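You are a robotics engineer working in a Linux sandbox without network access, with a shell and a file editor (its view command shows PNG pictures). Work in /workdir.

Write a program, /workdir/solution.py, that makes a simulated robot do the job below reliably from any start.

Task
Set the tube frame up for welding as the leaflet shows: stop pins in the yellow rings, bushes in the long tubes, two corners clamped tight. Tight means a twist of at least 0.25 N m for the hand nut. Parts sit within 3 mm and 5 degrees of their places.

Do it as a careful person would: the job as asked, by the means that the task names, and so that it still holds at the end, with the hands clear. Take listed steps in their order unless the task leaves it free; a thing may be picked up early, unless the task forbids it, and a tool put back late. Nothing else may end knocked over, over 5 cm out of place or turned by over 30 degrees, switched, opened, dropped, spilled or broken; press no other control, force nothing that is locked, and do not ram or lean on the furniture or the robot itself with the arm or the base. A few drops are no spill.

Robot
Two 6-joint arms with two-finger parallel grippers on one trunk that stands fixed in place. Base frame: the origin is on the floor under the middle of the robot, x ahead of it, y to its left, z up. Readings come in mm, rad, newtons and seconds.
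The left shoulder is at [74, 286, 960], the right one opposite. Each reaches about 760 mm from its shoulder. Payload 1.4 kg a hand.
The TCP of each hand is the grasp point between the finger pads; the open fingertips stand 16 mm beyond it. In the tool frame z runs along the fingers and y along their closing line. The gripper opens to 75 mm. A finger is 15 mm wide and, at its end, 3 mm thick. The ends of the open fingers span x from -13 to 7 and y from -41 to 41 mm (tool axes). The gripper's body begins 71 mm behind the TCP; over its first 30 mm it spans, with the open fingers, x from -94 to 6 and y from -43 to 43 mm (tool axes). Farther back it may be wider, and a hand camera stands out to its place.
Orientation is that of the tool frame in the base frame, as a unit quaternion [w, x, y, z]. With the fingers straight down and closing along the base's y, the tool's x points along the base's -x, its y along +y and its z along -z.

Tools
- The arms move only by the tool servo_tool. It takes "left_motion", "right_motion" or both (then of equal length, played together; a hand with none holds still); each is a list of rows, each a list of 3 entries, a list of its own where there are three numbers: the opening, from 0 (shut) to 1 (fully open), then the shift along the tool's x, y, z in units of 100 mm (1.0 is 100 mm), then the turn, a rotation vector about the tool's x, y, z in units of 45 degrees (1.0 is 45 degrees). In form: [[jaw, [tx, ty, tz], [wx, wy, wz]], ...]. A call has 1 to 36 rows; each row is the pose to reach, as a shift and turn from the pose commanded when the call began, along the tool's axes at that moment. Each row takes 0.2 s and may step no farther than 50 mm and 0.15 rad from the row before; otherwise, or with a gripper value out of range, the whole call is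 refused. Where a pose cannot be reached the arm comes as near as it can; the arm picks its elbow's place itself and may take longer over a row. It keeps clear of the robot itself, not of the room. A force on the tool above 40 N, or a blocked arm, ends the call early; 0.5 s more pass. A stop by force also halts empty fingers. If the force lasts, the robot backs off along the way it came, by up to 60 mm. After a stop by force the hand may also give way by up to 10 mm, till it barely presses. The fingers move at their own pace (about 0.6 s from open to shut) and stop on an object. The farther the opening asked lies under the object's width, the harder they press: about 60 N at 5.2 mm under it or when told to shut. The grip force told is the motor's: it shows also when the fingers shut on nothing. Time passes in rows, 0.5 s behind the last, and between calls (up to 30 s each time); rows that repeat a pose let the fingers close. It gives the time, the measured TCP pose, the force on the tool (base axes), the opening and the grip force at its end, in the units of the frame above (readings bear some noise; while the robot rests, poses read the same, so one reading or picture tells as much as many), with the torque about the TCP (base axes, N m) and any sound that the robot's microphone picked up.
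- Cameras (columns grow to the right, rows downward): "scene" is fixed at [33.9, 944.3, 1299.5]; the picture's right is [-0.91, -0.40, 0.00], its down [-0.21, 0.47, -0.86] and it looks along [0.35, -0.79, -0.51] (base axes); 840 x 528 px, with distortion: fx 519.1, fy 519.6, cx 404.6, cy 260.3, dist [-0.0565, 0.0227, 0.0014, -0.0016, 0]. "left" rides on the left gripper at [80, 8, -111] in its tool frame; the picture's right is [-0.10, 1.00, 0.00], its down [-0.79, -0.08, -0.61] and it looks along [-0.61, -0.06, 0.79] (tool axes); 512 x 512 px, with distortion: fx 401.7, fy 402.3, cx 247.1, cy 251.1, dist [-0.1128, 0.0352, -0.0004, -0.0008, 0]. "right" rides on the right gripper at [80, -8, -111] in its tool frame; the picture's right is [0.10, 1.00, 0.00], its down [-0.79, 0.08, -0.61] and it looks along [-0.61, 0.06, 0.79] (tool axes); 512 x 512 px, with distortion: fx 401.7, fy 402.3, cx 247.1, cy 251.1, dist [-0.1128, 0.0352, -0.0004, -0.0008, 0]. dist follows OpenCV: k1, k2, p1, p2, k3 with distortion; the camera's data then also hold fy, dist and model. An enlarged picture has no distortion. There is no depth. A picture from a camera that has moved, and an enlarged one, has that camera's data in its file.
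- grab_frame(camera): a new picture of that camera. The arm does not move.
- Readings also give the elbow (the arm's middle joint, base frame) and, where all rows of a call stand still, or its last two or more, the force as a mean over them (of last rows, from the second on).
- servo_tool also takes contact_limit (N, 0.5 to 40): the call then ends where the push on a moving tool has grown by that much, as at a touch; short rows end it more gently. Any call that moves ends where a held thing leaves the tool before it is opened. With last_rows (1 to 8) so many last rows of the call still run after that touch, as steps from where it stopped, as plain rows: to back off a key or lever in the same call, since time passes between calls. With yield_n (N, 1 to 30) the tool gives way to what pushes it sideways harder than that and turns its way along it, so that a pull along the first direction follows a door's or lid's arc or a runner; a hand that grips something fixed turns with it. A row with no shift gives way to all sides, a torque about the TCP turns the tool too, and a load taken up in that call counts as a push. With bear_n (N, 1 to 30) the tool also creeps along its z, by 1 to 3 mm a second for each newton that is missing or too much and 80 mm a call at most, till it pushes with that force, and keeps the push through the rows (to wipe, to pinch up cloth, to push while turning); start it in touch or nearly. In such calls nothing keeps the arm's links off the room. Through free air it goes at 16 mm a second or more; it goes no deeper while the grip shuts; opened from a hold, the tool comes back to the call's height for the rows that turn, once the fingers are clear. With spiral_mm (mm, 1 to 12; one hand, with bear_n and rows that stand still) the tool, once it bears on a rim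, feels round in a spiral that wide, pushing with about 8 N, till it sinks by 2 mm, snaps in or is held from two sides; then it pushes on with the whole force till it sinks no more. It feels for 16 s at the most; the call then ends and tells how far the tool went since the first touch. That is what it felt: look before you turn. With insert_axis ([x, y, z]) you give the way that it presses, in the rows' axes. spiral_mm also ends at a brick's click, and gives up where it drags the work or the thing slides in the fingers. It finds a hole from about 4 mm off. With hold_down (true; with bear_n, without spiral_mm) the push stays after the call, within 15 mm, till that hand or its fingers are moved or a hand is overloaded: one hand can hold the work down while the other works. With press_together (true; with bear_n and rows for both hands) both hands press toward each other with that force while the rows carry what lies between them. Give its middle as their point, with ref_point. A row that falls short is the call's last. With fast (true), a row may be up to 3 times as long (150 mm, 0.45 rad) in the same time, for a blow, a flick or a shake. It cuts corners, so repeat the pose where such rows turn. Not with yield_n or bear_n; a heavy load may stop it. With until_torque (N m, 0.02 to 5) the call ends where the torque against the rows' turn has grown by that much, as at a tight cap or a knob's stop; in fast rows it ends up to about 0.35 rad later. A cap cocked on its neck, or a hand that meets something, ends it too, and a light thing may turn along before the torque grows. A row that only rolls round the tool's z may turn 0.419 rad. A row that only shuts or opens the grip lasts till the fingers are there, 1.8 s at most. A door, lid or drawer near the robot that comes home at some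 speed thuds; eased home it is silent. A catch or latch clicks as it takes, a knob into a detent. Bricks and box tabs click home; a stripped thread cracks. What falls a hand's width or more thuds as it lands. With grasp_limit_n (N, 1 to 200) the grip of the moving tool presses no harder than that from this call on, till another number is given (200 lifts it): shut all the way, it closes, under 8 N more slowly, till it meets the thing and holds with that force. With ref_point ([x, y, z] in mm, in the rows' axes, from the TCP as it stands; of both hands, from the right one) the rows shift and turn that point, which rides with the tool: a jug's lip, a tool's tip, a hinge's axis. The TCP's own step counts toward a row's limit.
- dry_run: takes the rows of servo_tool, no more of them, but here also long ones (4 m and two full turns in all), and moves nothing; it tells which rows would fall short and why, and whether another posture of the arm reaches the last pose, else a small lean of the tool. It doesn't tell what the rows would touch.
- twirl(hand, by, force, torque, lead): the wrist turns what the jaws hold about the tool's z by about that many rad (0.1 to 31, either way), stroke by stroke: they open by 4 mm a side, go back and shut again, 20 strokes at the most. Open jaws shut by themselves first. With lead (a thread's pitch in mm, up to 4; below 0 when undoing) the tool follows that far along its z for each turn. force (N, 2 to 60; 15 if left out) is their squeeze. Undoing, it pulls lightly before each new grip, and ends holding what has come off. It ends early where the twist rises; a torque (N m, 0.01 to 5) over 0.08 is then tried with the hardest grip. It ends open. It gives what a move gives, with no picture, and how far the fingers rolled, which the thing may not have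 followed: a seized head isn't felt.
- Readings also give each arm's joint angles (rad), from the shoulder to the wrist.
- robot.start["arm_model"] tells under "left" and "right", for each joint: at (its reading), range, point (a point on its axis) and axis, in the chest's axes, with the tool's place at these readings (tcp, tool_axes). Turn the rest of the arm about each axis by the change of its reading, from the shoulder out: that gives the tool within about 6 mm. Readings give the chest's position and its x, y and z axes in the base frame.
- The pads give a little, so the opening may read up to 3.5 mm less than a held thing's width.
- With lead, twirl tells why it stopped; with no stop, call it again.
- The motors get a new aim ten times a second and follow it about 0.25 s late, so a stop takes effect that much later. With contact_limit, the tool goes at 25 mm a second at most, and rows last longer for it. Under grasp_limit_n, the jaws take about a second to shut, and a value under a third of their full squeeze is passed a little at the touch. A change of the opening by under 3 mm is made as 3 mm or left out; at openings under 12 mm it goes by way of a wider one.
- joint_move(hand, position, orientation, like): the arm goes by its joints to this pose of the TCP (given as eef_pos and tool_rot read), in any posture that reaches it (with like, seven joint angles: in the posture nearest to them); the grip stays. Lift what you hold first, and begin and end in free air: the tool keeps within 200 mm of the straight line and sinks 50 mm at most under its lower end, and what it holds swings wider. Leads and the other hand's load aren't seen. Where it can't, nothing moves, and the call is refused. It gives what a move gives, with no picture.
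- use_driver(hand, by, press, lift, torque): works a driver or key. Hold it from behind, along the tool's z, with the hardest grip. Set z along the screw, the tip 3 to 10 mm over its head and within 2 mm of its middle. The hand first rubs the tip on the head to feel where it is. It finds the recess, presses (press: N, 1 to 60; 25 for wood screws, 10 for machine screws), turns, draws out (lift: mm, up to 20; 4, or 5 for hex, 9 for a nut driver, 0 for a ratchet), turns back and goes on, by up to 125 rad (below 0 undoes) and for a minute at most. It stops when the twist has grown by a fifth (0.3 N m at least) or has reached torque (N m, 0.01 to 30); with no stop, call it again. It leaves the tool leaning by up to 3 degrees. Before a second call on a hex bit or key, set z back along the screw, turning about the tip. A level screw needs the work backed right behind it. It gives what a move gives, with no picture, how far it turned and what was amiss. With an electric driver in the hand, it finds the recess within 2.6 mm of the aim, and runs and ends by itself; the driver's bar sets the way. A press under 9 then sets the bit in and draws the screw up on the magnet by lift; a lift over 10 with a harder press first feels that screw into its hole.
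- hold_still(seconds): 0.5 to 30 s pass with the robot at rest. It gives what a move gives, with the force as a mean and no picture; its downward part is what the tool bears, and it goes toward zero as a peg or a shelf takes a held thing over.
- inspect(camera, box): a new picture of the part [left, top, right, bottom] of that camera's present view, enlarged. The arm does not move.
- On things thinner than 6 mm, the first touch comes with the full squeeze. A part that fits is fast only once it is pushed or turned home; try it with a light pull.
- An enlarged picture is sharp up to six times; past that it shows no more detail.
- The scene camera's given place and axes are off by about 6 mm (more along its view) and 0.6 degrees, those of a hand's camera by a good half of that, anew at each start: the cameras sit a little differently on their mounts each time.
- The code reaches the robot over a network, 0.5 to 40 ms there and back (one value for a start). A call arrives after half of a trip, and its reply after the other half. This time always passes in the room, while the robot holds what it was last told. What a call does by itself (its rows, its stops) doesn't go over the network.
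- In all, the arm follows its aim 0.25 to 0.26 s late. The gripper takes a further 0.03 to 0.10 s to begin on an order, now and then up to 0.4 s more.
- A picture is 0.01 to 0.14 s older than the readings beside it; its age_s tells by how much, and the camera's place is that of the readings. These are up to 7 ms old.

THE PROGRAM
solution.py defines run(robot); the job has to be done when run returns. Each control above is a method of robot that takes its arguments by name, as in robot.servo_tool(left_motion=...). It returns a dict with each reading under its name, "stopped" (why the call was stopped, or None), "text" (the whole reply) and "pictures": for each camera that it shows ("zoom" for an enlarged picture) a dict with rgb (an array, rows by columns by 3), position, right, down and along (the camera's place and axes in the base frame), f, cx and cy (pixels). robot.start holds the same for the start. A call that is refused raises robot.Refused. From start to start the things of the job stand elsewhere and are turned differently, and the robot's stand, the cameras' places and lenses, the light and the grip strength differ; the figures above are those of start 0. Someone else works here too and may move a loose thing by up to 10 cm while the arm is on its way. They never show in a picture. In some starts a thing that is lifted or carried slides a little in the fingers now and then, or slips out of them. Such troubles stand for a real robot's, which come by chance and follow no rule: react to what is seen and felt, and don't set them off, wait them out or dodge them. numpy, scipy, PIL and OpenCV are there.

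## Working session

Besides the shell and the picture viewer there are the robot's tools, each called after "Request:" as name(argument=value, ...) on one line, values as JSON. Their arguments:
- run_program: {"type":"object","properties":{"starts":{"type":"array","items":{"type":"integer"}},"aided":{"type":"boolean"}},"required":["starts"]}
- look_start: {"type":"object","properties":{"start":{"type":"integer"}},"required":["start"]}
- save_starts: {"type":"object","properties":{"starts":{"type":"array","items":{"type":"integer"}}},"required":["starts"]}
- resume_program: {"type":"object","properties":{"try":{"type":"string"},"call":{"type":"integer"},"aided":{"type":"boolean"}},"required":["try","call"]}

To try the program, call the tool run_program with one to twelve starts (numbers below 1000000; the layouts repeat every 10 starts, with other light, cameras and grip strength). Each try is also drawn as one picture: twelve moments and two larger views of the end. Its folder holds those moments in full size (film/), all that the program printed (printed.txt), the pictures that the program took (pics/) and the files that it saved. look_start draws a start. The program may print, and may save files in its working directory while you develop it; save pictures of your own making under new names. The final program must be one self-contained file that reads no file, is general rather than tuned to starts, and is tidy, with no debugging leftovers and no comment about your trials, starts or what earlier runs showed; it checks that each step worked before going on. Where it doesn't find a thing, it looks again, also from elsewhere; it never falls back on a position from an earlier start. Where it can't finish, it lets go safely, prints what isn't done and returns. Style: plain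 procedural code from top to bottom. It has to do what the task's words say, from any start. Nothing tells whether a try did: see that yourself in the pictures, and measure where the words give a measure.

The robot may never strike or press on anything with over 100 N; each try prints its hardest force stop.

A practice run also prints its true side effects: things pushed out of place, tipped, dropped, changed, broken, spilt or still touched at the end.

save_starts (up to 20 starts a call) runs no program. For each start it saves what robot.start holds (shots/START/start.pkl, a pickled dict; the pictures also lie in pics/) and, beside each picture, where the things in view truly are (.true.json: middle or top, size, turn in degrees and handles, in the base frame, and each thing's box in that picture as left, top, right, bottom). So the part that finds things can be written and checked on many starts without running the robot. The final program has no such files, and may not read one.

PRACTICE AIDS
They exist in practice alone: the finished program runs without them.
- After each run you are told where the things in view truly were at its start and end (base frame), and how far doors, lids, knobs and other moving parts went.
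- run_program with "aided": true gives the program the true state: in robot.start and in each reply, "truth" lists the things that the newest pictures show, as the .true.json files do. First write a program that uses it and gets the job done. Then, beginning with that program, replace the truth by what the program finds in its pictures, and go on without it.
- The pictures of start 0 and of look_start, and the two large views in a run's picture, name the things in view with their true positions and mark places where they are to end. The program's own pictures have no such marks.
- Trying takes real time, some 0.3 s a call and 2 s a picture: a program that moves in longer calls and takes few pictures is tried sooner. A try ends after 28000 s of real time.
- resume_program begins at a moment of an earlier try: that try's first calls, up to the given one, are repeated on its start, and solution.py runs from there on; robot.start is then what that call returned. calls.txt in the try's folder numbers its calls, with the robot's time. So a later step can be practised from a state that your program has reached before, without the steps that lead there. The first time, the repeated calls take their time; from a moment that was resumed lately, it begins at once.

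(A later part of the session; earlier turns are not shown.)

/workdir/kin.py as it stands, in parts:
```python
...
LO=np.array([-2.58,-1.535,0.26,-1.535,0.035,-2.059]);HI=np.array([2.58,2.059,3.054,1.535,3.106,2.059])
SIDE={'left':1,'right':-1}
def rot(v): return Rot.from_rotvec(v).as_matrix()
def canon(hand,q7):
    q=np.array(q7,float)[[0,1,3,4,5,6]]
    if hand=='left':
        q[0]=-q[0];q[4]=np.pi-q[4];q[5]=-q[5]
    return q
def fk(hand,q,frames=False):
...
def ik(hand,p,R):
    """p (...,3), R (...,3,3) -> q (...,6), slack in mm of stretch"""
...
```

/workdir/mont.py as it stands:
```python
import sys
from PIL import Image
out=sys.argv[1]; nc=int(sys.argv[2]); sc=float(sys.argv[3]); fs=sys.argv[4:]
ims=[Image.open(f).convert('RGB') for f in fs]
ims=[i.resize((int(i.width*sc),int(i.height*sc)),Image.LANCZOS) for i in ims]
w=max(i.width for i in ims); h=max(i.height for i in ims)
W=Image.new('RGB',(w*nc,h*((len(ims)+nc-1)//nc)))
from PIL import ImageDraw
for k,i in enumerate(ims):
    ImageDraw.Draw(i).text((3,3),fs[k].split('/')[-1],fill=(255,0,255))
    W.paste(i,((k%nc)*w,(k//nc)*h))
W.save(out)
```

```bash
cd /workdir; d=$(ls -d runs/* | tail -1); cat $d/printed.txt | grep -v '^left_\|^chest'; ls $d/pics | wc -l
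```

```text
===== jm 1.21 [] None
t: 1.2
right_eef_pos: [402.9, -300.1, 905.7]
right_tool_rot: [0.097, -0.004, 0.995, 0.001]
right_wrist_force: [-1.0, -0.9, 1.5]
right_ft_torque: [0.01, 0.05, 0.04]
right_width: 74.9
right_grasp_force: 0.1
right_joint angles: [0.0, 0.29, 0.0, 1.773, 0.885, 1.569, -0.009]
right_elbow: [156.1, -300.2, 1213.1]
dict_keys(['stopped', 'text', 't', 'left_eef_pos', 'left_tool_rot', 'left_wrist_force', 'left_ft_torque', 'left_width', 'left_grasp_force', 'left_joint angles', 'left_elbow', 'right_eef_pos', 'right_tool_rot', 'right_wrist_force', 'right_ft_torque', 'right_width', 'right_grasp_force', 'right_joint angles', 'right_elbow', 'chest position', 'chest axes', 'pictures'])
===== still 0.65 [] None
t: 1.9
right_eef_pos: [402.4, -299.5, 904.1]
right_tool_rot: [0.094, -0.005, 0.996, 0.001]
right_wrist_force: [-0.1, -0.2, 1.1]
right_mean force: [-1.04, -0.08, 0.64]
right_ft_torque: [0.02, -0.01, 0.04]
right_width: 74.9
right_grasp_force: 0.0
right_joint angles: [0.002, 0.295, 0.0, 1.773, 0.885, 1.569, -0.009]
right_elbow: [157.0, -300.1, 1213.0]
right joints allow a turn about the tool's z of: [2.094, -2.094]
===== y30 0.68 [] None
t: 2.7
right_eef_pos: [400.7, -270.1, 903.3]
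right_tool_rot: [0.092, -0.004, 0.996, 0.003]
right_wrist_force: [-1.0, 0.1, 1.3]
right_ft_torque: [0.02, 0.0, 0.02]
right_width: 74.9
right_grasp_force: 0.0
right_joint angles: [0.082, 0.297, 0.0, 1.775, 0.885, 1.58, 0.075]
right_elbow: [156.9, -291.9, 1212.0]
right joints allow a turn about the tool's z of: [1.92, -2.269]
===== dry 0.16 [] None
right hand would fall short: row 2 (row 2: joint 4 at its end (1 is at the shoulder); short by 251.0 mm and 0.0 rad; no clear posture reaches the last pose from here)
===== hold 0.75 [] None
t: 4.2
right_eef_pos: [400.6, -270.0, 903.3]
right_tool_rot: [0.092, -0.004, 0.996, 0.003]
right_wrist_force: [0.2, 0.0, 0.4]
right_mean force: [-0.62, -0.41, 0.4]
right_ft_torque: [0.0, 0.02, -0.01]
right_width: 74.9
right_grasp_force: 0.0
right_joint angles: [0.082, 0.297, 0.0, 1.775, 0.885, 1.578, 0.075]
right_elbow: [156.9, -291.9, 1212.0]
===== grab 0.94 ['right'] None
taken
===== insp 0.66 ['zoom'] None
1.95 times; it has an f, cx and cy of its own
(512, 512, 3) 784.2
===== insp 0.58 ['zoom'] None
0.92 times; it has an f, cx and cy of its own
(512, 512, 3) 370.6
0 1 0.58 4.9 [399.5, -269.7, 902.0] [0.084, 0.297, 0.0, 1.778, 0.885, 1.578, 0.075] [1.3, 0.5, 0.5]
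0 1 0.61 5.7 [397.4, -269.8, 900.2] [0.084, 0.297, 0.0, 1.787, 0.883, 1.578, 0.077] [2.3, -0.4, -0.7]
0 1 1.13 6.4 [394.5, -269.7, 897.8] [0.084, 0.295, 0.0, 1.799, 0.88, 1.58, 0.077] [3.5, 0.1, 0.2]
0 1 0.72 7.1 [391.9, -269.9, 896.3] [0.084, 0.291, 0.0, 1.81, 0.878, 1.58, 0.079] [3.0, -1.1, 1.1]
0 1 0.71 7.8 [390.0, -270.3, 896.6] [0.084, 0.283, 0.0, 1.819, 0.874, 1.578, 0.077] [2.4, 0.6, 0.7]
0 1 0.6 8.5 [388.5, -270.7, 896.1] [0.084, 0.278, 0.0, 1.829, 0.871, 1.58, 0.079] [1.9, 0.1, -0.9]
0 -1 0.64 9.2 [388.6, -270.8, 896.0] [0.082, 0.278, 0.0, 1.829, 0.871, 1.578, 0.079] [-2.5, -0.7, -1.1]
0 -1 0.65 9.9 [389.5, -270.1, 896.9] [0.084, 0.278, 0.0, 1.824, 0.873, 1.58, 0.079] [-4.1, -1.3, -1.5]
0 -1 0.65 10.7 [392.6, -270.1, 899.5] [0.084, 0.279, 0.0, 1.813, 0.873, 1.58, 0.079] [-4.8, -0.8, -1.9]
0 -1 1.24 11.4 [394.5, -269.8, 899.7] [0.084, 0.284, 0.0, 1.805, 0.876, 1.58, 0.079] [-2.0, -0.3, 0.0]
0 -1 0.48 12.1 [396.7, -269.8, 900.2] [0.084, 0.291, 0.0, 1.794, 0.88, 1.58, 0.079] [-3.2, -1.1, -0.2]
0 -1 0.43 12.8 [399.3, -269.8, 901.2] [0.082, 0.298, 0.0, 1.78, 0.883, 1.58, 0.079] [-2.8, -0.3, -0.6]
1 1 0.49 13.5 [399.3, -269.0, 900.9] [0.086, 0.298, 0.0, 1.78, 0.883, 1.58, 0.08] [-0.9, -1.1, -0.6]
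1 1 0.43 14.2 [399.1, -266.8, 900.7] [0.093, 0.3, 0.0, 1.778, 0.883, 1.581, 0.086] [-2.5, -0.1, -0.6]
1 1 0.51 14.9 [399.0, -264.3, 900.5] [0.098, 0.302, 0.0, 1.778, 0.883, 1.581, 0.093] [-1.8, -0.7, -0.6]
1 1 0.55 15.7 [399.1, -262.8, 900.8] [0.101, 0.304, 0.0, 1.775, 0.887, 1.583, 0.096] [-1.8, -1.1, -0.2]
1 1 1.2 16.4 [399.2, -260.7, 901.1] [0.108, 0.304, 0.0, 1.775, 0.887, 1.583, 0.101] [-2.2, -0.7, -0.1]
1 1 0.45 17.1 [399.3, -258.6, 901.4] [0.113, 0.304, 0.0, 1.772, 0.888, 1.585, 0.108] [-1.8, -1.0, 0.0]
1 -1 0.42 17.8 [399.5, -259.3, 901.5] [0.112, 0.305, 0.0, 1.772, 0.89, 1.585, 0.106] [-1.8, 0.1, 0.4]
1 -1 0.61 18.5 [399.6, -260.1, 901.7] [0.11, 0.305, 0.0, 1.772, 0.89, 1.585, 0.106] [-2.0, -0.3, -0.6]
1 -1 0.54 19.2 [399.9, -262.5, 901.5] [0.103, 0.304, 0.0, 1.772, 0.89, 1.585, 0.101] [-1.6, 1.0, 0.4]
1 -1 0.47 20.0 [400.1, -264.3, 901.6] [0.098, 0.304, 0.0, 1.772, 0.89, 1.585, 0.096] [-1.1, 0.0, 0.9]
1 -1 0.45 20.7 [400.2, -266.4, 901.6] [0.094, 0.305, 0.0, 1.772, 0.89, 1.585, 0.093] [-0.7, 0.6, -0.2]
1 -1 1.33 21.4 [400.3, -268.7, 901.7] [0.087, 0.304, 0.0, 1.772, 0.888, 1.585, 0.086] [1.9, 0.9, 0.1]
2 1 0.45 22.1 [401.2, -268.6, 901.3] [0.087, 0.305, 0.0, 1.772, 0.885, 1.585, 0.086] [-0.5, 0.5, 0.7]
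2 1 0.6 22.8 [401.8, -268.8, 900.4] [0.087, 0.305, 0.0, 1.775, 0.878, 1.585, 0.086] [0.5, 0.4, 1.3]
2 1 0.6 23.5 [401.7, -268.8, 897.6] [0.087, 0.307, 0.0, 1.782, 0.867, 1.585, 0.086] [0.9, 0.8, 0.7]
2 1 0.61 24.2 [402.4, -268.8, 895.8] [0.087, 0.312, 0.0, 1.784, 0.864, 1.585, 0.086] [0.4, 0.5, 0.7]
2 1 0.55 25.0 [402.8, -268.7, 893.5] [0.087, 0.316, 0.0, 1.787, 0.855, 1.585, 0.086] [0.8, 0.2, 1.4]
2 1 0.65 25.7 [402.5, -268.5, 892.1] [0.087, 0.318, 0.0, 1.794, 0.848, 1.585, 0.086] [-1.6, 0.3, 0.1]
2 -1 1.35 26.4 [402.2, -268.5, 892.2] [0.087, 0.318, 0.0, 1.792, 0.85, 1.585, 0.086] [-2.0, 0.0, 0.1]
2 -1 0.46 27.1 [401.0, -269.0, 892.2] [0.087, 0.316, 0.0, 1.792, 0.855, 1.585, 0.086] [0.2, -0.2, 1.5]
2 -1 0.55 27.8 [399.5, -268.9, 892.6] [0.087, 0.318, 0.0, 1.792, 0.862, 1.585, 0.086] [-1.6, 0.5, -0.9]
2 -1 0.55 28.6 [399.2, -268.5, 893.3] [0.087, 0.316, 0.0, 1.789, 0.867, 1.585, 0.086] [-1.1, 0.4, -1.8]
2 -1 0.55 29.3 [399.3, -268.7, 895.0] [0.087, 0.316, 0.0, 1.782, 0.878, 1.585, 0.086] [-1.6, 0.2, -0.5]
2 -1 0.55 30.0 [398.0, -268.7, 895.4] [0.087, 0.316, 0.0, 1.78, 0.883, 1.585, 0.086] [0.0, 0.3, -0.6]
===== still36 4.77 [] None
t: 37.7
right_eef_pos: [398.5, -268.7, 895.8]
right_tool_rot: [0.082, -0.001, 0.997, 0.0]
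right_wrist_force: [-0.2, 0.1, -0.3]
right_mean force: [-0.39, 0.05, -1.1]
right_ft_torque: [0.0, 0.0, -0.02]
right_width: 74.9
right_grasp_force: 0.0
right_joint angles: [0.087, 0.316, 0.0, 1.78, 0.883, 1.585, 0.086]
right_elbow: [162.0, -291.1, 1211.1]
right joints allow a turn about the tool's z of: [1.92, -2.269]
12
```

```bash
cd /workdir; (cat kin.py | sed '/^if __name__/,$d'; cat <<'E'
import time, pickle
def quat(R):
    x,y,z,w=Rot.from_matrix(R).as_quat(); return [w,x,y,z]
def unquat(q): return Rot.from_quat([q[1],q[2],q[3],q[0]]).as_matrix()
def down(yaw,tilt=0,side=0): return rot([0,0,np.radians(yaw)])@rot([np.radians(side),0,0])@rot([0,-np.radians(tilt),0])@np.diag([-1.,1,-1])
def run(robot):
    np.set_printoptions(precision=2,suppress=True,linewidth=200)
    rng=np.random.default_rng(0)
    C=np.array([482,100.]) if robot.start['left_eef_pos'][1]<200 else np.array([382,-185.])
    cmd={};data=[]
    def goq(h,q):
        p0,R0=cmd[h];q0=ik(h,p0,R0)[0]
        for n in range(1,37):
            P=[(p0,R0)]+[fk(h,q0+(q-q0)*k/n) for k in range(1,n+1)]
            if all(np.linalg.norm(a[0]-b[0])<48 and Rot.from_matrix(a[1].T@b[1]).magnitude()<.145 for a,b in zip(P,P[1:])):break
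        rows=[[1,(R0.T@(p-p0)/100).tolist(),(Rot.from_matrix(R0.T@R).as_rotvec()/(np.pi/4)).tolist()] for p,R in P[1:]]
        r=robot.servo_tool(**{h+'_motion':rows});cmd[h]=P[-1]
        if r['stopped']:print(r['text'])
        return r
    def snap(h,tag):
        r=robot.grab_frame(camera=h);r2=robot.hold_still(seconds=.5) if len(data)<4 else None
        data.append(dict(h=h,tag=tag,cmd=cmd[h],pic=r['pictures'][h],r=last,r2=r2,g={k:v for k,v in r.items() if k!='pictures'}))
    home={h:(np.array([230,420*SIDE[h]-(150 if C[1]<0 else 0),990.]),down(30*SIDE[h])) for h in SIDE}
    for h in SIDE:
        robot.joint_move(hand=h,position=home[h][0].tolist(),orientation=quat(home[h][1]));cmd[h]=home[h]
    for h in SIDE:
        qs=[]
        while len(qs)<22:
            p=np.r_[C+rng.uniform(-1,1,2)*[100,150],rng.uniform(885,930)]
            R=down(rng.uniform(-180,180),rng.uniform(-15,35),rng.uniform(-10,10))
            q,sl=ik(h,p,R)
            if sl>3 and (q>LO+.05).all() and (q<HI-.05).all():
                c=p+R@[80,0,-111];d=R@[-.79,0,.61];hit=c+d*(775-c[2])/d[2]
                d=R@[-.4,0,.9];hit=c+d*(775-c[2])/d[2]
                if (abs(hit[:2]-C)<[80,130]).all():qs.append(q)
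        qs.sort(key=lambda q:q[5])
        for i,q in enumerate(qs):
            if i==0:
                p,R=fk(h,q);last=robot.joint_move(hand=h,position=p.tolist(),orientation=quat(R));cmd[h]=(p,R)
                last=robot.hold_still(seconds=.5)
            else: last=goq(h,q)
            snap(h,'a')
            if i in(5,12,18):
                for sg in(1,-1):
                    goq(h,q+sg*np.array([.04,.03,-.03,.04,.04,.04]));last=goq(h,q);snap(h,'b%d'%sg)
        robot.joint_move(hand=h,position=home[h][0].tolist(),orientation=quat(home[h][1]));cmd[h]=home[h]
    pickle.dump(data,open('data.pkl','wb'))
    print(data[0]['g'])
E
) > solution.py
```

```text
(no output)
```

Request:
run_program(starts=[0,1,10,11])

```text
start 0: the program ran to its end; ended at 86 s after 134 calls; force stops 0; side effects: none; picture: runs/004_start0/film.png
truly, at the start (base frame, mm): stop pin middle [313.0, -107.0, 760.0], turned 51.0 degrees; stop pin middle [700.0, -170.0, 760.0], turned -135.0 degrees; stop pin middle [505.0, -374.0, 760.0], turned 91.0 degrees; stop pin middle [496.0, -248.0, 760.0], turned -127.0 degrees; stop pin middle [686.0, -276.0, 760.0], turned -146.0 degrees; stop pin middle [398.0, -315.0, 760.0], turned 119.0 degrees; stop pin middle [555.0, -397.0, 752.0], turned -180.0 degrees; stop pin middle [667.0, -241.0, 752.0], turned 90.0 degrees; long tube middle [477.0, 293.0, 752.0], turned 0.0 degrees; long tube middle [587.0, 356.0, 752.0], turned 5.0 degrees; short tube middle [377.0, 566.0, 752.0], turned -14.0 degrees; short tube middle [575.0, 445.0, 752.0], turned -11.0 degrees; bronze bush middle [625.0, -454.0, 759.0], turned 106.0 degrees; clamp bar middle [490.0, -158.0, 747.0], turned -106.0 degrees; thick washer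 middle [740.0, -374.0, 744.0], turned -96.0 degrees; bronze bush middle [642.0, -334.0, 751.0], turned 84.0 degrees
truly, at the end (base frame, mm): stop pin middle [313.0, -107.0, 760.0], turned 51.0 degrees; stop pin middle [700.0, -170.0, 760.0], turned -135.0 degrees; stop pin middle [505.0, -374.0, 760.0], turned 91.0 degrees; stop pin middle [496.0, -248.0, 760.0], turned -127.0 degrees; stop pin middle [686.0, -276.0, 760.0], turned -146.0 degrees; stop pin middle [398.0, -315.0, 760.0], turned 119.0 degrees; stop pin middle [555.0, -397.0, 752.0], turned -180.0 degrees; long tube middle [477.0, 293.0, 752.0], turned 0.0 degrees; long tube middle [587.0, 356.0, 752.0], turned 5.0 degrees; short tube middle [377.0, 566.0, 752.0], turned -14.0 degrees; short tube middle [575.0, 445.0, 752.0], turned -11.0 degrees; clamp bar middle [394.0, -181.0, 747.0], turned 90.0 degrees; thick washer middle [508.0, -308.0, 744.0], turned -33.0 degrees; hand nut middle [302.0, -163.0, 755.0], turned 102.0 degrees; hand nut middle [322.0, -300.0, 755.0], turned -89.0 degrees
{'stopped': None, 'text': 'taken', 'taken': ''}

start 1: the program ran to its end; ended at 88 s after 134 calls; force stops 0; side effects: none; picture: runs/004_start1/film.png
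truly, at the start (base frame, mm): stop pin middle [541.0, -132.0, 760.0], turned -175.0 degrees; stop pin middle [216.0, -325.0, 760.0], turned -23.0 degrees; stop pin middle [246.0, -605.0, 760.0], turned -60.0 degrees; stop pin middle [360.0, -516.0, 760.0], turned 117.0 degrees; stop pin middle [393.0, -661.0, 760.0], turned -72.0 degrees; stop pin middle [545.0, -694.0, 760.0], turned -104.0 degrees; stop pin middle [310.0, -542.0, 760.0], turned -137.0 degrees; stop pin middle [397.0, -530.0, 752.0], turned 111.0 degrees; long tube middle [414.0, 91.0, 752.0], turned 180.0 degrees; long tube middle [380.0, 20.0, 752.0], turned -5.0 degrees; short tube middle [440.0, 313.0, 752.0], turned -137.0 degrees; short tube middle [500.0, 167.0, 752.0], turned -21.0 degrees; bronze bush middle [597.0, -565.0, 759.0], turned -21.0 degrees; clamp bar middle [435.0, -753.0, 747.0], turned -110.0 degrees; thick washer middle [337.0, -719.0, 744.0], turned -161.0 degrees; bronze bush middle [301.0, -397.0, 759.0], turned -28.0 degrees
truly, at the end (base frame, mm): stop pin middle [541.0, -132.0, 760.0], turned -175.0 degrees; stop pin middle [216.0, -325.0, 760.0], turned -23.0 degrees; stop pin middle [246.0, -605.0, 760.0], turned -60.0 degrees; stop pin middle [360.0, -516.0, 760.0], turned 117.0 degrees; stop pin middle [393.0, -661.0, 760.0], turned -72.0 degrees; stop pin middle [545.0, -694.0, 760.0], turned -104.0 degrees; stop pin middle [310.0, -542.0, 760.0], turned -137.0 degrees; stop pin middle [397.0, -530.0, 752.0], turned 111.0 degrees; long tube middle [414.0, 91.0, 752.0], turned 180.0 degrees; long tube middle [380.0, 20.0, 752.0], turned -5.0 degrees; short tube middle [440.0, 313.0, 752.0], turned -137.0 degrees; short tube middle [500.0, 167.0, 752.0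], turned -21.0 degrees; bronze bush middle [597.0, -565.0, 759.0], turned -21.0 degrees; clamp bar middle [435.0, -753.0, 747.0], turned -110.0 degrees; thick washer middle [337.0, -719.0, 744.0], turned -161.0 degrees; bronze bush middle [301.0, -397.0, 759.0], turned -28.0 degrees
{'stopped': None, 'text': 'taken', 'taken': ''}

start 10: the program ran to its end; ended at 85 s after 134 calls; force stops 0; side effects: none; picture: runs/004_start10/film.png
truly, at the start (base frame, mm): stop pin middle [313.0, -107.0, 760.0], turned 51.0 degrees; stop pin middle [700.0, -170.0, 760.0], turned -135.0 degrees; stop pin middle [505.0, -374.0, 760.0], turned 91.0 degrees; stop pin middle [496.0, -248.0, 760.0], turned -127.0 degrees; stop pin middle [686.0, -276.0, 760.0], turned -146.0 degrees; stop pin middle [398.0, -315.0, 760.0], turned 119.0 degrees; stop pin middle [555.0, -397.0, 752.0], turned 180.0 degrees; stop pin middle [667.0, -241.0, 752.0], turned 90.0 degrees; long tube middle [477.0, 293.0, 752.0], turned 0.0 degrees; long tube middle [588.0, 356.0, 752.0], turned 5.0 degrees; short tube middle [378.0, 566.0, 752.0], turned -14.0 degrees; short tube middle [575.0, 445.0, 752.0], turned -11.0 degrees; bronze bush middle [624.0, -454.0, 759.0], turned 106.0 degrees; clamp bar middle [490.0, -158.0, 747.0], turned -106.0 degrees; thick washer middle [740.0, -375.0, 744.0], turned -96.0 degrees; bronze bush middle [642.0, -334.0, 751.0], turned 84.0 degrees
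truly, at the end (base frame, mm): stop pin middle [313.0, -107.0, 760.0], turned 51.0 degrees; stop pin middle [700.0, -170.0, 760.0], turned -135.0 degrees; stop pin middle [505.0, -374.0, 760.0], turned 91.0 degrees; stop pin middle [496.0, -248.0, 760.0], turned -127.0 degrees; stop pin middle [686.0, -276.0, 760.0], turned -146.0 degrees; stop pin middle [398.0, -315.0, 760.0], turned 119.0 degrees; stop pin middle [555.0, -397.0, 752.0], turned 180.0 degrees; stop pin middle [667.0, -241.0, 752.0], turned 90.0 degrees; long tube middle [477.0, 293.0, 752.0], turned 0.0 degrees; long tube middle [588.0, 356.0, 752.0], turned 5.0 degrees; short tube middle [378.0, 566.0, 752.0], turned -14.0 degrees; short tube middle [575.0, 445.0, 752.0], turned -11.0 degrees; bronze bush middle [624.0, -454.0, 759.0], turned 106.0 degrees; clamp bar middle [490.0, -158.0, 747.0], turned -106.0 degrees; thick washer middle [740.0, -375.0, 744.0], turned -96.0 degrees; bronze bush middle [642.0, -334.0, 751.0], turned 84.0 degrees
{'stopped': None, 'text': 'taken', 'taken': ''}

start 11: the program ran to its end; ended at 87 s after 134 calls; force stops 0; side effects: none; picture: runs/004_start11/film.png
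truly, at the start (base frame, mm): stop pin middle [541.0, -132.0, 760.0], turned -175.0 degrees; stop pin middle [216.0, -325.0, 760.0], turned -23.0 degrees; stop pin middle [246.0, -605.0, 760.0], turned -60.0 degrees; stop pin middle [360.0, -517.0, 760.0], turned 117.0 degrees; stop pin middle [393.0, -661.0, 760.0], turned -72.0 degrees; stop pin middle [545.0, -694.0, 760.0], turned -104.0 degrees; stop pin middle [310.0, -542.0, 760.0], turned -137.0 degrees; stop pin middle [396.0, -530.0, 752.0], turned 111.0 degrees; long tube middle [414.0, 91.0, 752.0], turned 180.0 degrees; long tube middle [380.0, 19.0, 752.0], turned -5.0 degrees; short tube middle [440.0, 312.0, 752.0], turned -137.0 degrees; short tube middle [500.0, 167.0, 752.0], turned -21.0 degrees; bronze bush middle [597.0, -565.0, 759.0], turned -21.0 degrees; clamp bar middle [434.0, -753.0, 747.0], turned -110.0 degrees; thick washer middle [337.0, -719.0, 744.0], turned -161.0 degrees; bronze bush middle [301.0, -398.0, 759.0], turned -28.0 degrees
truly, at the end (base frame, mm): stop pin middle [541.0, -132.0, 760.0], turned -175.0 degrees; stop pin middle [216.0, -325.0, 760.0], turned -23.0 degrees; stop pin middle [246.0, -605.0, 760.0], turned -60.0 degrees; stop pin middle [360.0, -517.0, 760.0], turned 117.0 degrees; stop pin middle [393.0, -661.0, 760.0], turned -72.0 degrees; stop pin middle [545.0, -694.0, 760.0], turned -104.0 degrees; stop pin middle [310.0, -542.0, 760.0], turned -137.0 degrees; stop pin middle [396.0, -530.0, 752.0], turned 111.0 degrees; long tube middle [414.0, 91.0, 752.0], turned 180.0 degrees; long tube middle [380.0, 19.0, 752.0], turned -5.0 degrees; short tube middle [440.0, 312.0, 752.0], turned -137.0 degrees; short tube middle [500.0, 167.0, 752.0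], turned -21.0 degrees; bronze bush middle [597.0, -565.0, 759.0], turned -21.0 degrees; clamp bar middle [434.0, -753.0, 747.0], turned -110.0 degrees; thick washer middle [337.0, -719.0, 744.0], turned -161.0 degrees; bronze bush middle [301.0, -398.0, 759.0], turned -28.0 degrees
{'stopped': None, 'text': 'taken', 'taken': ''}
```

```bash
cd /workdir; ls -la --time-style=full-iso runs/*/data.pkl
```

```text
-rw-r--r-- 1 agent agent 44188348 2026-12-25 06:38:40.801520128 +0000 runs/004_start0/data.pkl
-rw-r--r-- 1 agent agent 44188474 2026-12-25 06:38:51.469520518 +0000 runs/004_start1/data.pkl
-rw-r--r-- 1 agent agent 44188391 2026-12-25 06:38:45.265520291 +0000 runs/004_start10/data.pkl
-rw-r--r-- 1 agent agent 44188317 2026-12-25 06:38:40.217520106 +0000 runs/004_start11/data.pkl
```

```bash
cd /workdir; d=runs/004_start0/pics; ls $d | grep png | tr '\n' ' ' | head -c 600; python mont.py pics/m1.png 4 0.9 $(ls $d/*png | sed -n '5p;9p;14p;20p;25p;30p;33p;38p;44p;50p;55p;58p')
```

```text
000_left.png 000_right.png 000_scene.png 006_left.png 009_left.png 012_left.png 016_left.png 019_left.png 022_left.png 025_left.png 028_left.png 030_left.png 033_left.png 035_left.png 037_left.png 039_left.png 041_left.png 044_left.png 047_left.png 050_left.png 052_left.png 055_left.png 057_left.png 059_left.png 061_left.png 063_left.png 067_left.png 070_left.png 072_left.png 075_left.png 077_left.png 081_right.png 084_right.png 086_right.png 088_right.png 091_right.png 093_right.png 096_right.png 099_right.png 102_right.png 104_right.png 106_right.png 108_right.png 110_right.png 113_right.png
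```

View /workdir/pics/m1.png

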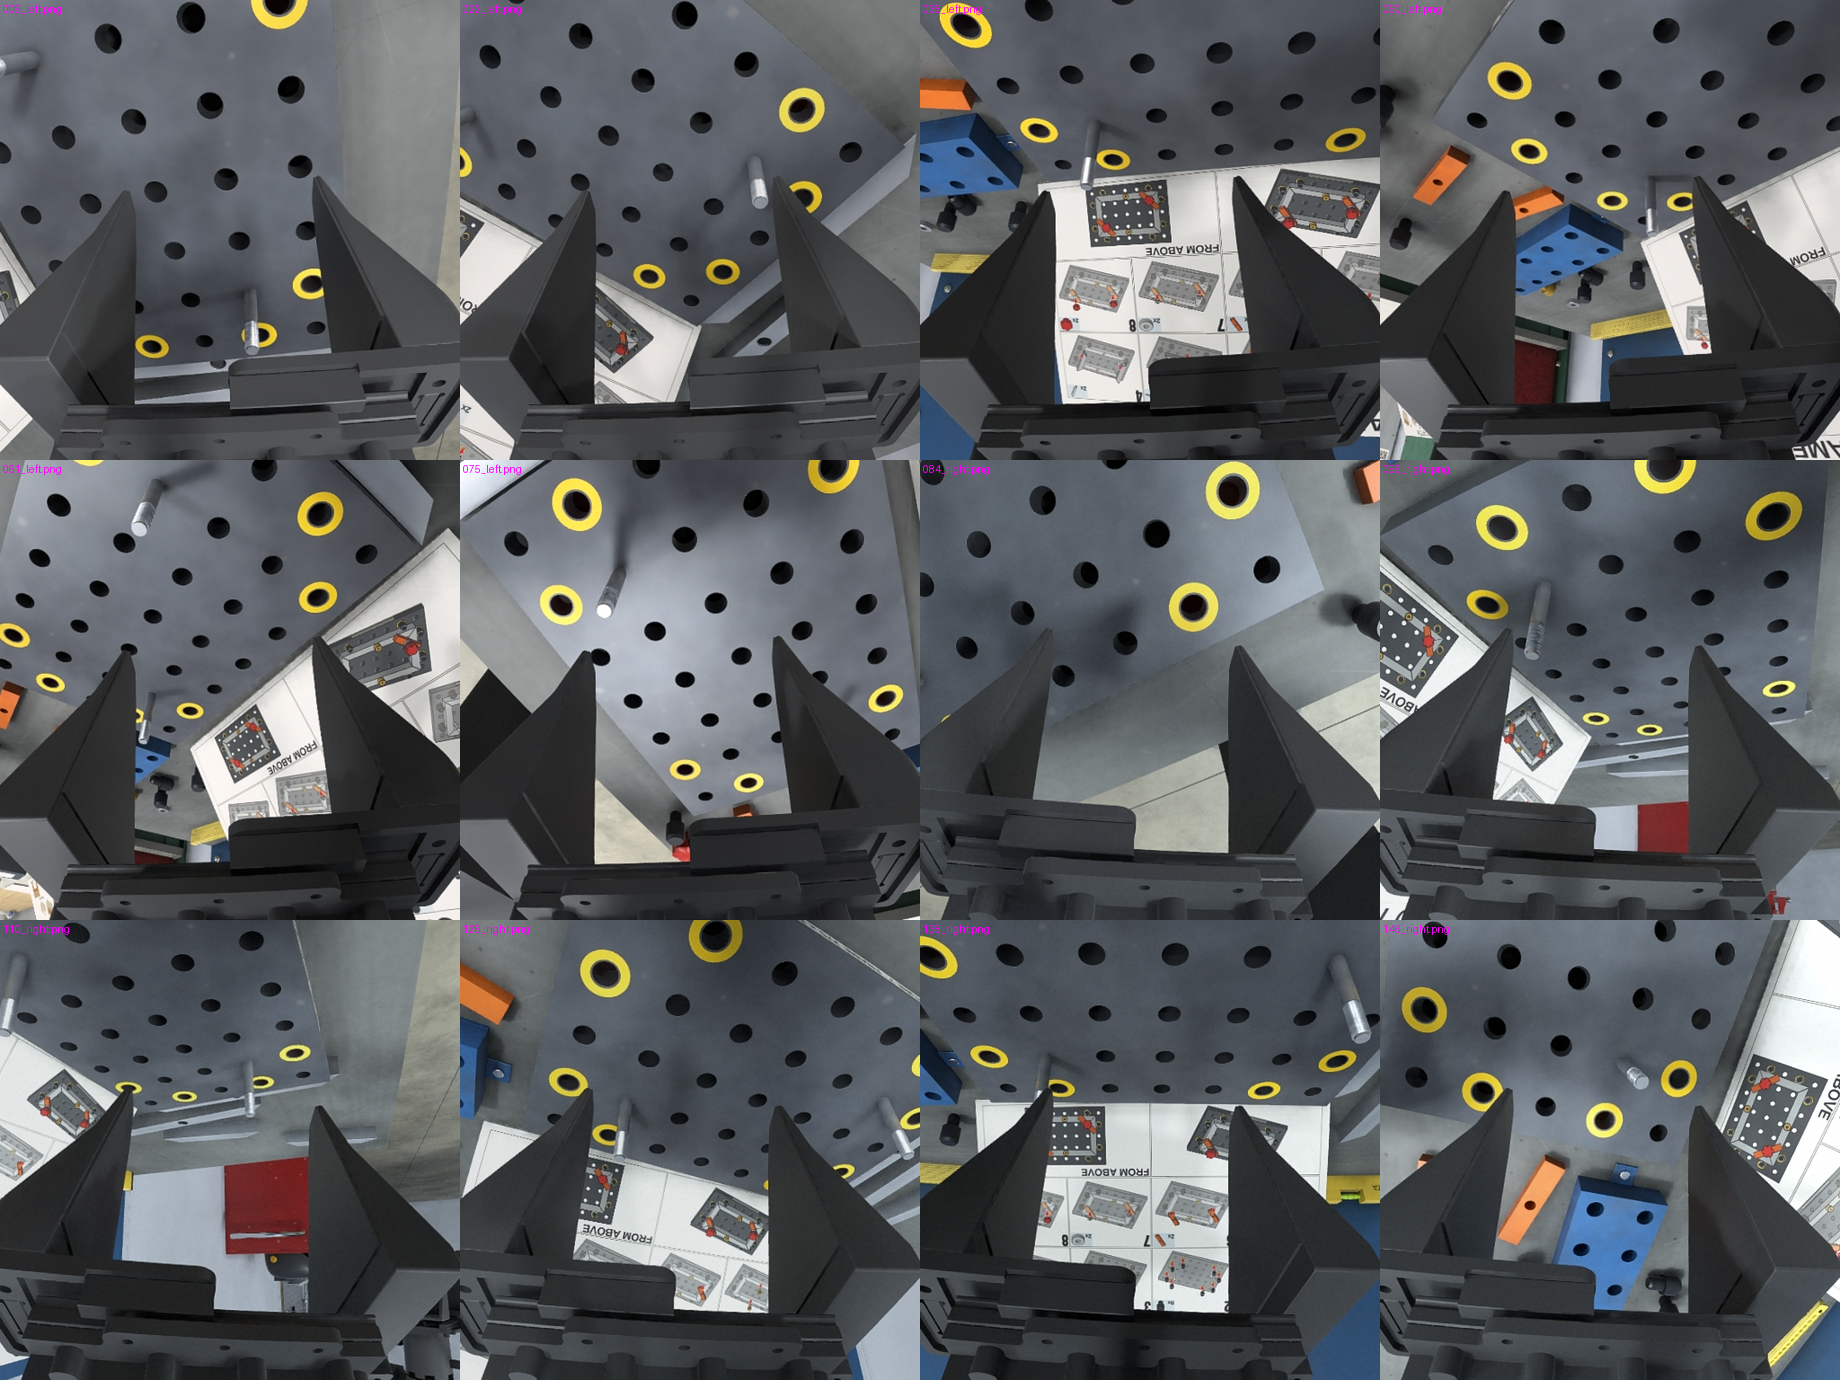

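```bash
cd /workdir; cat > vis0.py <<'E'
import numpy as np, cv2
from kin import *
from scipy.optimize import least_squares
np.set_printoptions(precision=2,suppress=True,linewidth=200)
def Kof(p): return np.array([[p['f'],0,p['cx']],[0,p.get('fy',p['f']),p['cy']],[0,0,1]])
def norm(p,uv):
    return cv2.undistortPointsIter(np.array(uv,float).reshape(-1,1,2),Kof(p),np.array(p.get('dist',np.zeros(5)),float),None,None,(3,20,1e-9)).reshape(-1,2)
def proj(p,X):
    x,y=X[...,0]/X[...,2],X[...,1]/X[...,2]
    k1,k2,p1,p2,_=p.get('dist',np.zeros(5));r2=x*x+y*y;s=1+k1*r2+k2*r2*r2
    return np.stack([p['f']*(x*s+2*p1*x*y+p2*(r2+2*x*x))+p['cx'],p.get('fy',p['f'])*(y*s+p1*(r2+2*y*y)+2*p2*x*y)+p['cy']],-1)
def campose(p):
    R=np.stack([p['right'],p['down'],p['along']],1);u,_,v=np.linalg.svd(R);return np.array(p['position']),u@v
GRID=np.array([(x,y,0) for x in range(-100,101,50) for y in range(-150,151,50)],float)
RING=np.array([(abs(x),abs(y)) in((50,150),(100,100)) for x,y,_ in GRID])
def blobs(rgb):
    f=cv2.GaussianBlur(rgb.astype(np.float32),(0,0),1.0);g=f.mean(2)
    bg=cv2.morphologyEx(g,cv2.MORPH_CLOSE,cv2.getStructuringElement(cv2.MORPH_ELLIPSE,(61,61)))
    yel=(np.minimum(f[...,0],f[...,1])-f[...,2])>0.35*f.max(2)+10
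    m=((g<0.6*bg)&~yel).astype(np.uint8)
    out=[]
    for c in cv2.findContours(m,cv2.RETR_EXTERNAL,cv2.CHAIN_APPROX_NONE)[0]:
        a=cv2.contourArea(c)
        if not 50<a<4000 or c.min()<1 or c.max()>510:continue
        (x,y),(w,h),t=cv2.fitEllipse(c)
        if abs(a/(np.pi*w*h/4)-1)>.08 or min(w,h)<.25*max(w,h):continue
        pts=cv2.ellipse2Poly((int(x),int(y)),(int(w*.7),int(h*.7)),int(t),0,360,20).clip(0,511)
        out.append((x,y,max(w,h),yel[pts[:,1],pts[:,0]].mean()>.5))
    return np.array(out).reshape(-1,4)
def pnp(n,X,c,R,prior=1e-3):
    def res(v):
        Y=(X-c-v[:3])@(R@rot(v[3:]));return np.r_[((Y[:,:2]/Y[:,2:]-n)*400).ravel(),v*np.r_[[prior]*3,[prior*100]*3]]
    s=least_squares(res,np.zeros(6),loss='soft_l1',f_scale=1.)
    return c+s.x[:3],R@rot(s.x[3:]),np.sqrt((s.fun[:-6]**2).mean())
def lock(p,c,R,rng=np.random.default_rng(0)):
    """c,R prior in plate frame"""
    B=blobs(p['rgb']);n=norm(p,B[:,:2]);d=np.c_[n,np.ones(len(n))]
    best=[]
    for t in range(400):
        R1=rot(rng.normal(0,.045,3))@R;c1=c+[0,0,rng.normal(0,10)]
        w=d@R1.T;P=c1-w*(c1[2]/w[:,2:])
        i=rng.integers(len(B))
        for j in np.argsort(np.linalg.norm(GRID-P[i],axis=1))[:4]:
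            D=np.linalg.norm((P+GRID[j]-P[i])[:,None]-GRID,axis=2)+50*(B[:,3:]!=RING)
            best.append((np.maximum(0,1-(D.min(1)/12)**2)@(1+2*B[:,3]),c1+GRID[j]-P[i],R1))
    best.sort(key=lambda b:-b[0]);res=[]
    for _,c1,R1 in best[:4]:
        for tol in(12,8,5,3):
            w=d@R1.T;P=c1-w*(c1[2]/w[:,2:]);D=np.linalg.norm(P[:,None]-GRID,axis=2)+50*(B[:,3:]!=RING)
            ok=D.min(1)<tol
            if ok.sum()<5:break
            c1,R1,e=pnp(n[ok],GRID[D.argmin(1)[ok]],c1,R1)
        else: res.append((ok@(1+2*B[:,3])-np.linalg.norm(c1-c)/100,c1,R1,e,ok.sum()))
    return max(res,key=lambda r:r[0])[1:] if res else None
def sample(img,uv):
    uv=uv.astype(np.float32);sh=uv.shape[:-1]
    return cv2.remap(img,uv.reshape(-1,sh[-1],2),None,cv2.INTER_CUBIC,borderMode=cv2.BORDER_REPLICATE).reshape(sh+img.shape[2:])
def refine(p,c,R):
    f=cv2.GaussianBlur(p['rgb'].astype(np.float32),(0,0),.7);g=f.mean(2);ye=np.minimum(f[...,0],f[...,1])-f[...,2]
    a=np.linspace(0,2*np.pi,32,endpoint=False);U=np.stack([np.cos(a),np.sin(a),0*a],1)
    for it in range(2):
        N=[];X=[];rad=[]
        for G,ring in zip(GRID,RING):
            rs=np.arange(-3,3.01,.2)+(17 if ring else 8.2)
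            Y=(G+U[:,None]*rs[:,None]-c)@R
            if Y[...,2].min()<30 or abs(Y[...,:2]/Y[...,2:]).max()>.9:continue
            uv=proj(p,Y)
            if uv.min()<1 or uv.max()>510:continue
            s=-sample(ye,uv) if ring else sample(g,uv)
            dd=np.gradient(s,axis=1);k=dd[:,1:-1].argmax(1)+1;i=np.arange(32)
            l,m,r=dd[i,k-1],dd[i,k],dd[i,k+1];o=np.clip(.5*(l-r)/(l-2*m+r-1e-9),-.5,.5)
            rr=rs[k]+o*.2;A=np.c_[U[:,:2],np.ones(32)];w=np.ones(32)
            for _ in range(5):
                s_=np.linalg.lstsq(A*w[:,None],rr*w,rcond=None)[0];e=rr-A@s_;w=1/np.sqrt(1+(e/.25)**2)
            if (abs(e)<.5).mean()<.9:continue
            Y=(G+[s_[0],s_[1],0]-c)@R;N.append(Y[:2]/Y[2]);X.append(G);rad.append((ring,s_[2]))
        if len(N)<5:return None
        c,R,e=pnp(np.array(N),np.array(X),c,R)
    rad=np.array(rad)
    return c,R,e,len(N),np.median(rad[rad[:,0]==0,1]),(np.median(rad[rad[:,0]==1,1]) if rad[:,0].any() else 0)
if __name__=='__main__':
    import pickle,sys
    for run in sys.argv[1:]:
        D=pickle.load(open(run+'/data.pkl','rb'));C=np.array([482,100,775.]) if run[-1]=='0' else np.array([382,-185,775.])
        out=[]
        for d in D:
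            c0,R0=campose(d['pic']);r=lock(d['pic'],c0-C,R0)
            r2=r and refine(d['pic'],r[0],r[1])
            if not r2:print('fail');continue
            c,R=r2[:2]
            if run==sys.argv[1]:print(d['h'],d['tag'],'%.2f %d | %.2f %d %.2f %.2f'%(r[2:]+r2[2:]),'dc',c+C-c0,'dR',np.degrees(Rot.from_matrix(R@R0.T).as_rotvec()),canon(d['h'],d['r'][d['h']+'_joint angles']))
            d['pic'].pop('rgb');d['c']=c;d['R']=R;d['e']=r2[2];d['n']=r2[3];out.append(d)
        pickle.dump(out,open(run+'/fit.pkl','wb'))
E
time python vis0.py runs/004_start0 runs/004_start1 runs/004_start10 runs/004_start11
```

```text
left a 0.20 18 | 0.10 17 8.04 15.39 dc [ 3.85 -3.71 -3.19] dR [ 1.86 -0.01  1.99] [-0.33  0.62  1.38  0.99  1.69 -1.94]
left a 0.14 17 | 0.07 14 8.07 0.00 dc [ 5.11 -2.1  -4.57] dR [ 2.22 -0.21  2.27] [-0.41  0.52  1.59  0.95  1.73 -1.84]
left a 0.22 23 | 0.12 18 8.00 15.47 dc [ 3.78 -2.93 -5.02] dR [ 1.56 -1.25  2.18] [-0.74  0.68  1.1   1.24  1.4  -1.59]
left a 0.60 14 | 0.08 13 8.04 15.57 dc [ 4.63 -3.26 -3.15] dR [2.02 0.32 2.11] [-0.13  0.42  1.64  1.04  1.75 -1.56]
left a 0.15 10 | 0.15 10 8.04 15.50 dc [ 3.55 -2.95 -1.98] dR [ 1.52 -0.51  2.16] [-0.22  0.97  0.73  1.41  1.47 -1.01]
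left a 0.36 21 | 0.09 19 8.05 15.55 dc [ 2.88 -3.93 -1.94] dR [ 1.97 -0.08  2.2 ] [-0.26  0.54  1.42  1.14  1.72 -0.93]
left b1 0.13 20 | 0.10 20 8.03 15.50 dc [ 3.45 -3.29 -1.31] dR [ 1.84 -0.04  2.12] [-0.26  0.55  1.41  1.15  1.73 -0.93]
left b-1 0.15 20 | 0.10 21 8.03 15.54 dc [ 1.59 -5.4  -1.37] dR [ 1.85 -0.18  1.9 ] [-0.27  0.52  1.42  1.15  1.72 -0.94]
left a 0.14 23 | 0.08 20 8.03 15.59 dc [ 1.42 -5.26 -1.42] dR [ 1.83 -0.53  2.01] [-0.41  0.82  0.87  1.4   1.66 -0.81]
left a 0.21 18 | 0.12 15 8.04 15.51 dc [ 0.16 -2.21 -1.93] dR [ 0.66 -0.65  2.37] [-0.68  0.33  1.7   0.66  1.34 -0.47]
left a 0.18 16 | 0.07 13 8.04 15.54 dc [-0.98 -3.72 -0.64] dR [ 0.87 -0.22  2.13] [-0.54  0.43  1.6   0.64  1.5  -0.38]
left a 0.35 17 | 0.07 13 8.01 15.46 dc [-0.62 -4.27  0.77] dR [0.48 0.2  2.39] [-0.2   0.12  2.02  0.47  1.64 -0.16]
left a 0.19 15 | 0.06 11 8.01 0.00 dc [-0.69 -3.5   1.13] dR [ 0.3  -0.29  2.2 ] [-0.2   0.13  1.94  0.63  1.51 -0.05]
left a 0.45 23 | 0.09 20 8.00 15.51 dc [-0.56 -3.32  1.13] dR [ 1.63 -1.17  1.98] [-0.37  0.71  1.13  1.42  1.51  0.05]
left a 0.16 18 | 0.08 15 8.01 15.43 dc [-1.8  -1.06  1.29] dR [ 1.42 -0.05  2.43] [-0.52  0.43  1.58  0.82  1.74  0.2 ]
left b1 0.14 18 | 0.11 15 8.04 15.45 dc [-1.84 -0.84  1.07] dR [ 1.36 -0.01  2.31] [-0.52  0.43  1.58  0.82  1.75  0.21]
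left b-1 0.12 18 | 0.11 17 8.01 15.49 dc [-2.65 -2.5   1.49] dR [ 1.34 -0.15  2.16] [-0.53  0.4   1.59  0.81  1.74  0.19]
left a 0.16 14 | 0.08 13 8.01 15.52 dc [-1.56 -3.66  2.01] dR [ 0.56 -0.16  2.2 ] [-0.22  0.43  1.57  0.82  1.48  0.29]
left a 0.14 25 | 0.08 18 7.95 15.45 dc [-1.4  -1.81  2.34] dR [ 1.59 -0.65  2.09] [-0.34  0.52  1.38  1.26  1.64  0.3 ]
left a 0.12 17 | 0.07 17 8.04 15.50 dc [-1.79 -1.97  1.83] dR [ 0.87 -0.33  2.3 ] [-0.43  0.66  1.2   1.01  1.49  0.33]
left a 0.15 21 | 0.07 16 8.03 0.00 dc [-2.31 -1.01  1.95] dR [ 1.22 -0.02  2.4 ] [-0.43  0.53  1.45  0.88  1.65  0.47]
left a 0.16 23 | 0.09 19 8.02 15.45 dc [-2.47 -2.    3.5 ] dR [1.28 0.32 2.12] [-0.18  0.6   1.22  1.17  1.77  0.69]
left a 0.16 23 | 0.10 19 7.98 15.47 dc [-2.33 -0.72  3.62] dR [ 1.03 -0.25  2.22] [-0.25  0.61  1.26  1.17  1.48  0.94]
left b1 0.15 22 | 0.10 19 7.98 15.50 dc [-2.21 -0.4   3.32] dR [ 1.08 -0.18  2.1 ] [-0.25  0.63  1.26  1.17  1.48  0.95]
left b-1 0.48 24 | 0.08 17 8.00 15.49 dc [-2.43 -2.2   3.55] dR [ 1.   -0.29  2.  ] [-0.26  0.61  1.28  1.17  1.47  0.94]
left a 0.13 21 | 0.06 14 8.01 0.00 dc [-2.27 -0.1   4.44] dR [1.66 0.69 1.78] [-0.21  0.69  1.18  1.2   1.93  1.37]
left a 0.48 25 | 0.10 20 8.05 15.48 dc [-0.82  1.98  3.72] dR [ 1.53 -0.08  2.11] [-0.38  0.6   1.34  1.18  1.57  1.6 ]
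left a 0.13 19 | 0.08 14 8.01 15.48 dc [-1.3   0.5   3.46] dR [ 1.19 -0.04  1.93] [-0.31  0.39  1.76  0.92  1.53  1.66]
right a 0.42 22 | 0.10 21 8.02 15.54 dc [-16.13  -0.9    3.54] dR [ 2.15 -2.71 -3.62] [ 0.79  1.03  0.63  1.28  1.59 -1.67]
right a 0.16 11 | 0.06 10 8.06 15.53 dc [-20.5   -6.39  -8.55] dR [ 0.67 -1.83 -3.37] [ 0.94  0.74  1.25  1.07  1.81 -1.67]
right a 0.20 18 | 0.07 13 8.04 0.00 dc [-14.58   3.05   3.11] dR [ 0.9  -1.75 -3.43] [ 0.63  0.96  0.69  1.17  1.16 -1.19]
right a 0.19 19 | 0.06 14 8.03 15.53 dc [-16.85   2.15  -0.02] dR [ 2.26 -3.18 -3.84] [ 0.86  0.95  0.73  1.34  1.62 -1.13]
right a 0.13 16 | 0.07 15 8.05 15.50 dc [-15.43   7.1    0.17] dR [ 1.17 -2.58 -3.56] [ 0.8   0.87  0.94  1.13  1.37 -0.73]
right a 0.49 26 | 0.11 15 8.02 15.54 dc [-11.91   6.93   0.51] dR [ 0.97 -2.83 -3.87] [ 0.53  0.78  1.13  0.98  1.36 -0.59]
right b1 0.19 25 | 0.14 18 7.99 15.51 dc [-13.     8.53   0.66] dR [ 0.93 -2.67 -3.71] [ 0.53  0.78  1.12  0.99  1.36 -0.57]
right b-1 0.38 26 | 0.14 17 8.01 15.53 dc [-11.95   5.64   0.77] dR [ 1.21 -2.63 -3.87] [ 0.52  0.75  1.13  0.98  1.35 -0.59]
right a 0.17 13 | 0.10 10 8.02 15.67 dc [-10.43   8.41   7.59] dR [ 2.57 -3.   -3.78] [ 0.71  1.07  0.55  1.1   1.32 -0.56]
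right a 0.35 20 | 0.08 15 8.02 0.00 dc [-16.98   3.67  -6.31] dR [-0.26 -1.13 -3.88] [ 0.72  0.87  0.86  1.18  1.32 -0.54]
right a 0.27 21 | 0.04 8 8.05 0.00 dc [-13.87   8.61   0.95] dR [ 2.23 -1.48 -3.34] [ 0.71  0.44  1.76  0.35  1.41 -0.48]
right a 0.22 13 | 0.08 10 8.01 15.51 dc [-12.3   10.62   4.24] dR [ 2.18 -2.46 -3.53] [ 0.69  0.92  0.79  0.98  1.3  -0.45]
right a 0.17 21 | 0.06 11 7.98 0.00 dc [-12.6    8.54   3.05] dR [ 1.25 -1.64 -3.38] [ 0.63  0.38  1.67  0.61  1.21 -0.43]
right a 0.23 24 | 0.09 16 8.04 0.00 dc [-9.8  11.29 -0.45] dR [ 2.18 -2.56 -3.75] [0.7  0.49 1.59 0.65 1.58 0.03]
right a 0.18 20 | 0.11 18 8.01 15.54 dc [-10.08  14.57   0.74] dR [ 3.26 -3.38 -3.82] [0.84 0.98 0.64 1.19 1.62 0.06]
right b1 0.17 19 | 0.08 15 8.03 0.00 dc [-14.25  12.92  -4.59] dR [ 2.16 -2.63 -3.68] [0.85 1.   0.65 1.18 1.64 0.07]
right b-1 0.18 20 | 0.10 16 8.04 15.56 dc [-12.2   12.    -4.29] dR [ 2.2  -2.5  -3.84] [0.84 0.98 0.66 1.17 1.63 0.06]
right a 0.24 15 | 0.10 10 8.06 15.52 dc [-7.99 11.78 -2.25] dR [ 1.99 -3.02 -3.88] [0.62 0.84 1.01 0.93 1.67 0.14]
right a 0.13 21 | 0.08 18 8.03 15.57 dc [-8.38 12.42 -3.85] dR [ 1.25 -3.31 -3.77] [0.66 0.73 1.13 1.1  1.58 0.23]
right a 0.44 21 | 0.12 16 8.01 15.60 dc [-10.9   13.33  -1.28] dR [ 2.31 -1.96 -3.68] [0.84 0.64 1.36 0.68 1.6  0.25]
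right a 0.19 23 | 0.07 15 8.02 15.50 dc [-7.77 14.7  -5.66] dR [ 2.64 -3.3  -3.74] [0.9  0.92 0.78 1.26 1.87 0.65]
right a 0.20 14 | 0.10 13 8.05 15.35 dc [-2.31 12.63 -0.26] dR [ 2.21 -3.14 -3.73] [0.68 0.71 1.26 0.83 1.78 0.8 ]
right a 0.23 21 | 0.06 15 8.04 0.00 dc [-7.14 15.83 -2.1 ] dR [ 2.97 -3.04 -3.4 ] [0.85 0.81 0.98 1.04 1.9  0.81]
right b1 0.23 21 | 0.08 17 8.03 15.53 dc [-6.94 15.81 -3.21] dR [ 2.87 -3.19 -3.43] [0.86 0.85 0.94 1.06 1.92 0.83]
right b-1 0.20 20 | 0.05 16 8.05 0.00 dc [-5.05 14.32 -2.54] dR [ 2.86 -3.12 -3.68] [0.85 0.82 0.96 1.05 1.91 0.81]
right a 0.18 17 | 0.08 14 8.02 15.46 dc [-0.64 12.68  1.17] dR [ 2.53 -3.68 -3.33] [0.84 0.73 1.14 1.15 1.98 1.6 ]
right a 0.13 15 | 0.10 13 8.06 15.49 dc [-0.39  3.33  2.  ] dR [ 0.13 -2.5  -3.64] [0.45 0.9  0.82 1.3  1.35 1.76]
right a 0.11 17 | 0.08 16 8.07 15.48 dc [ 0.81  6.24 18.58] dR [ 2.17 -4.92 -3.54] [0.6  1.12 0.48 1.47 1.45 1.98]
real	0m54.034s
user	0m53.911s
sys	0m0.259s
```

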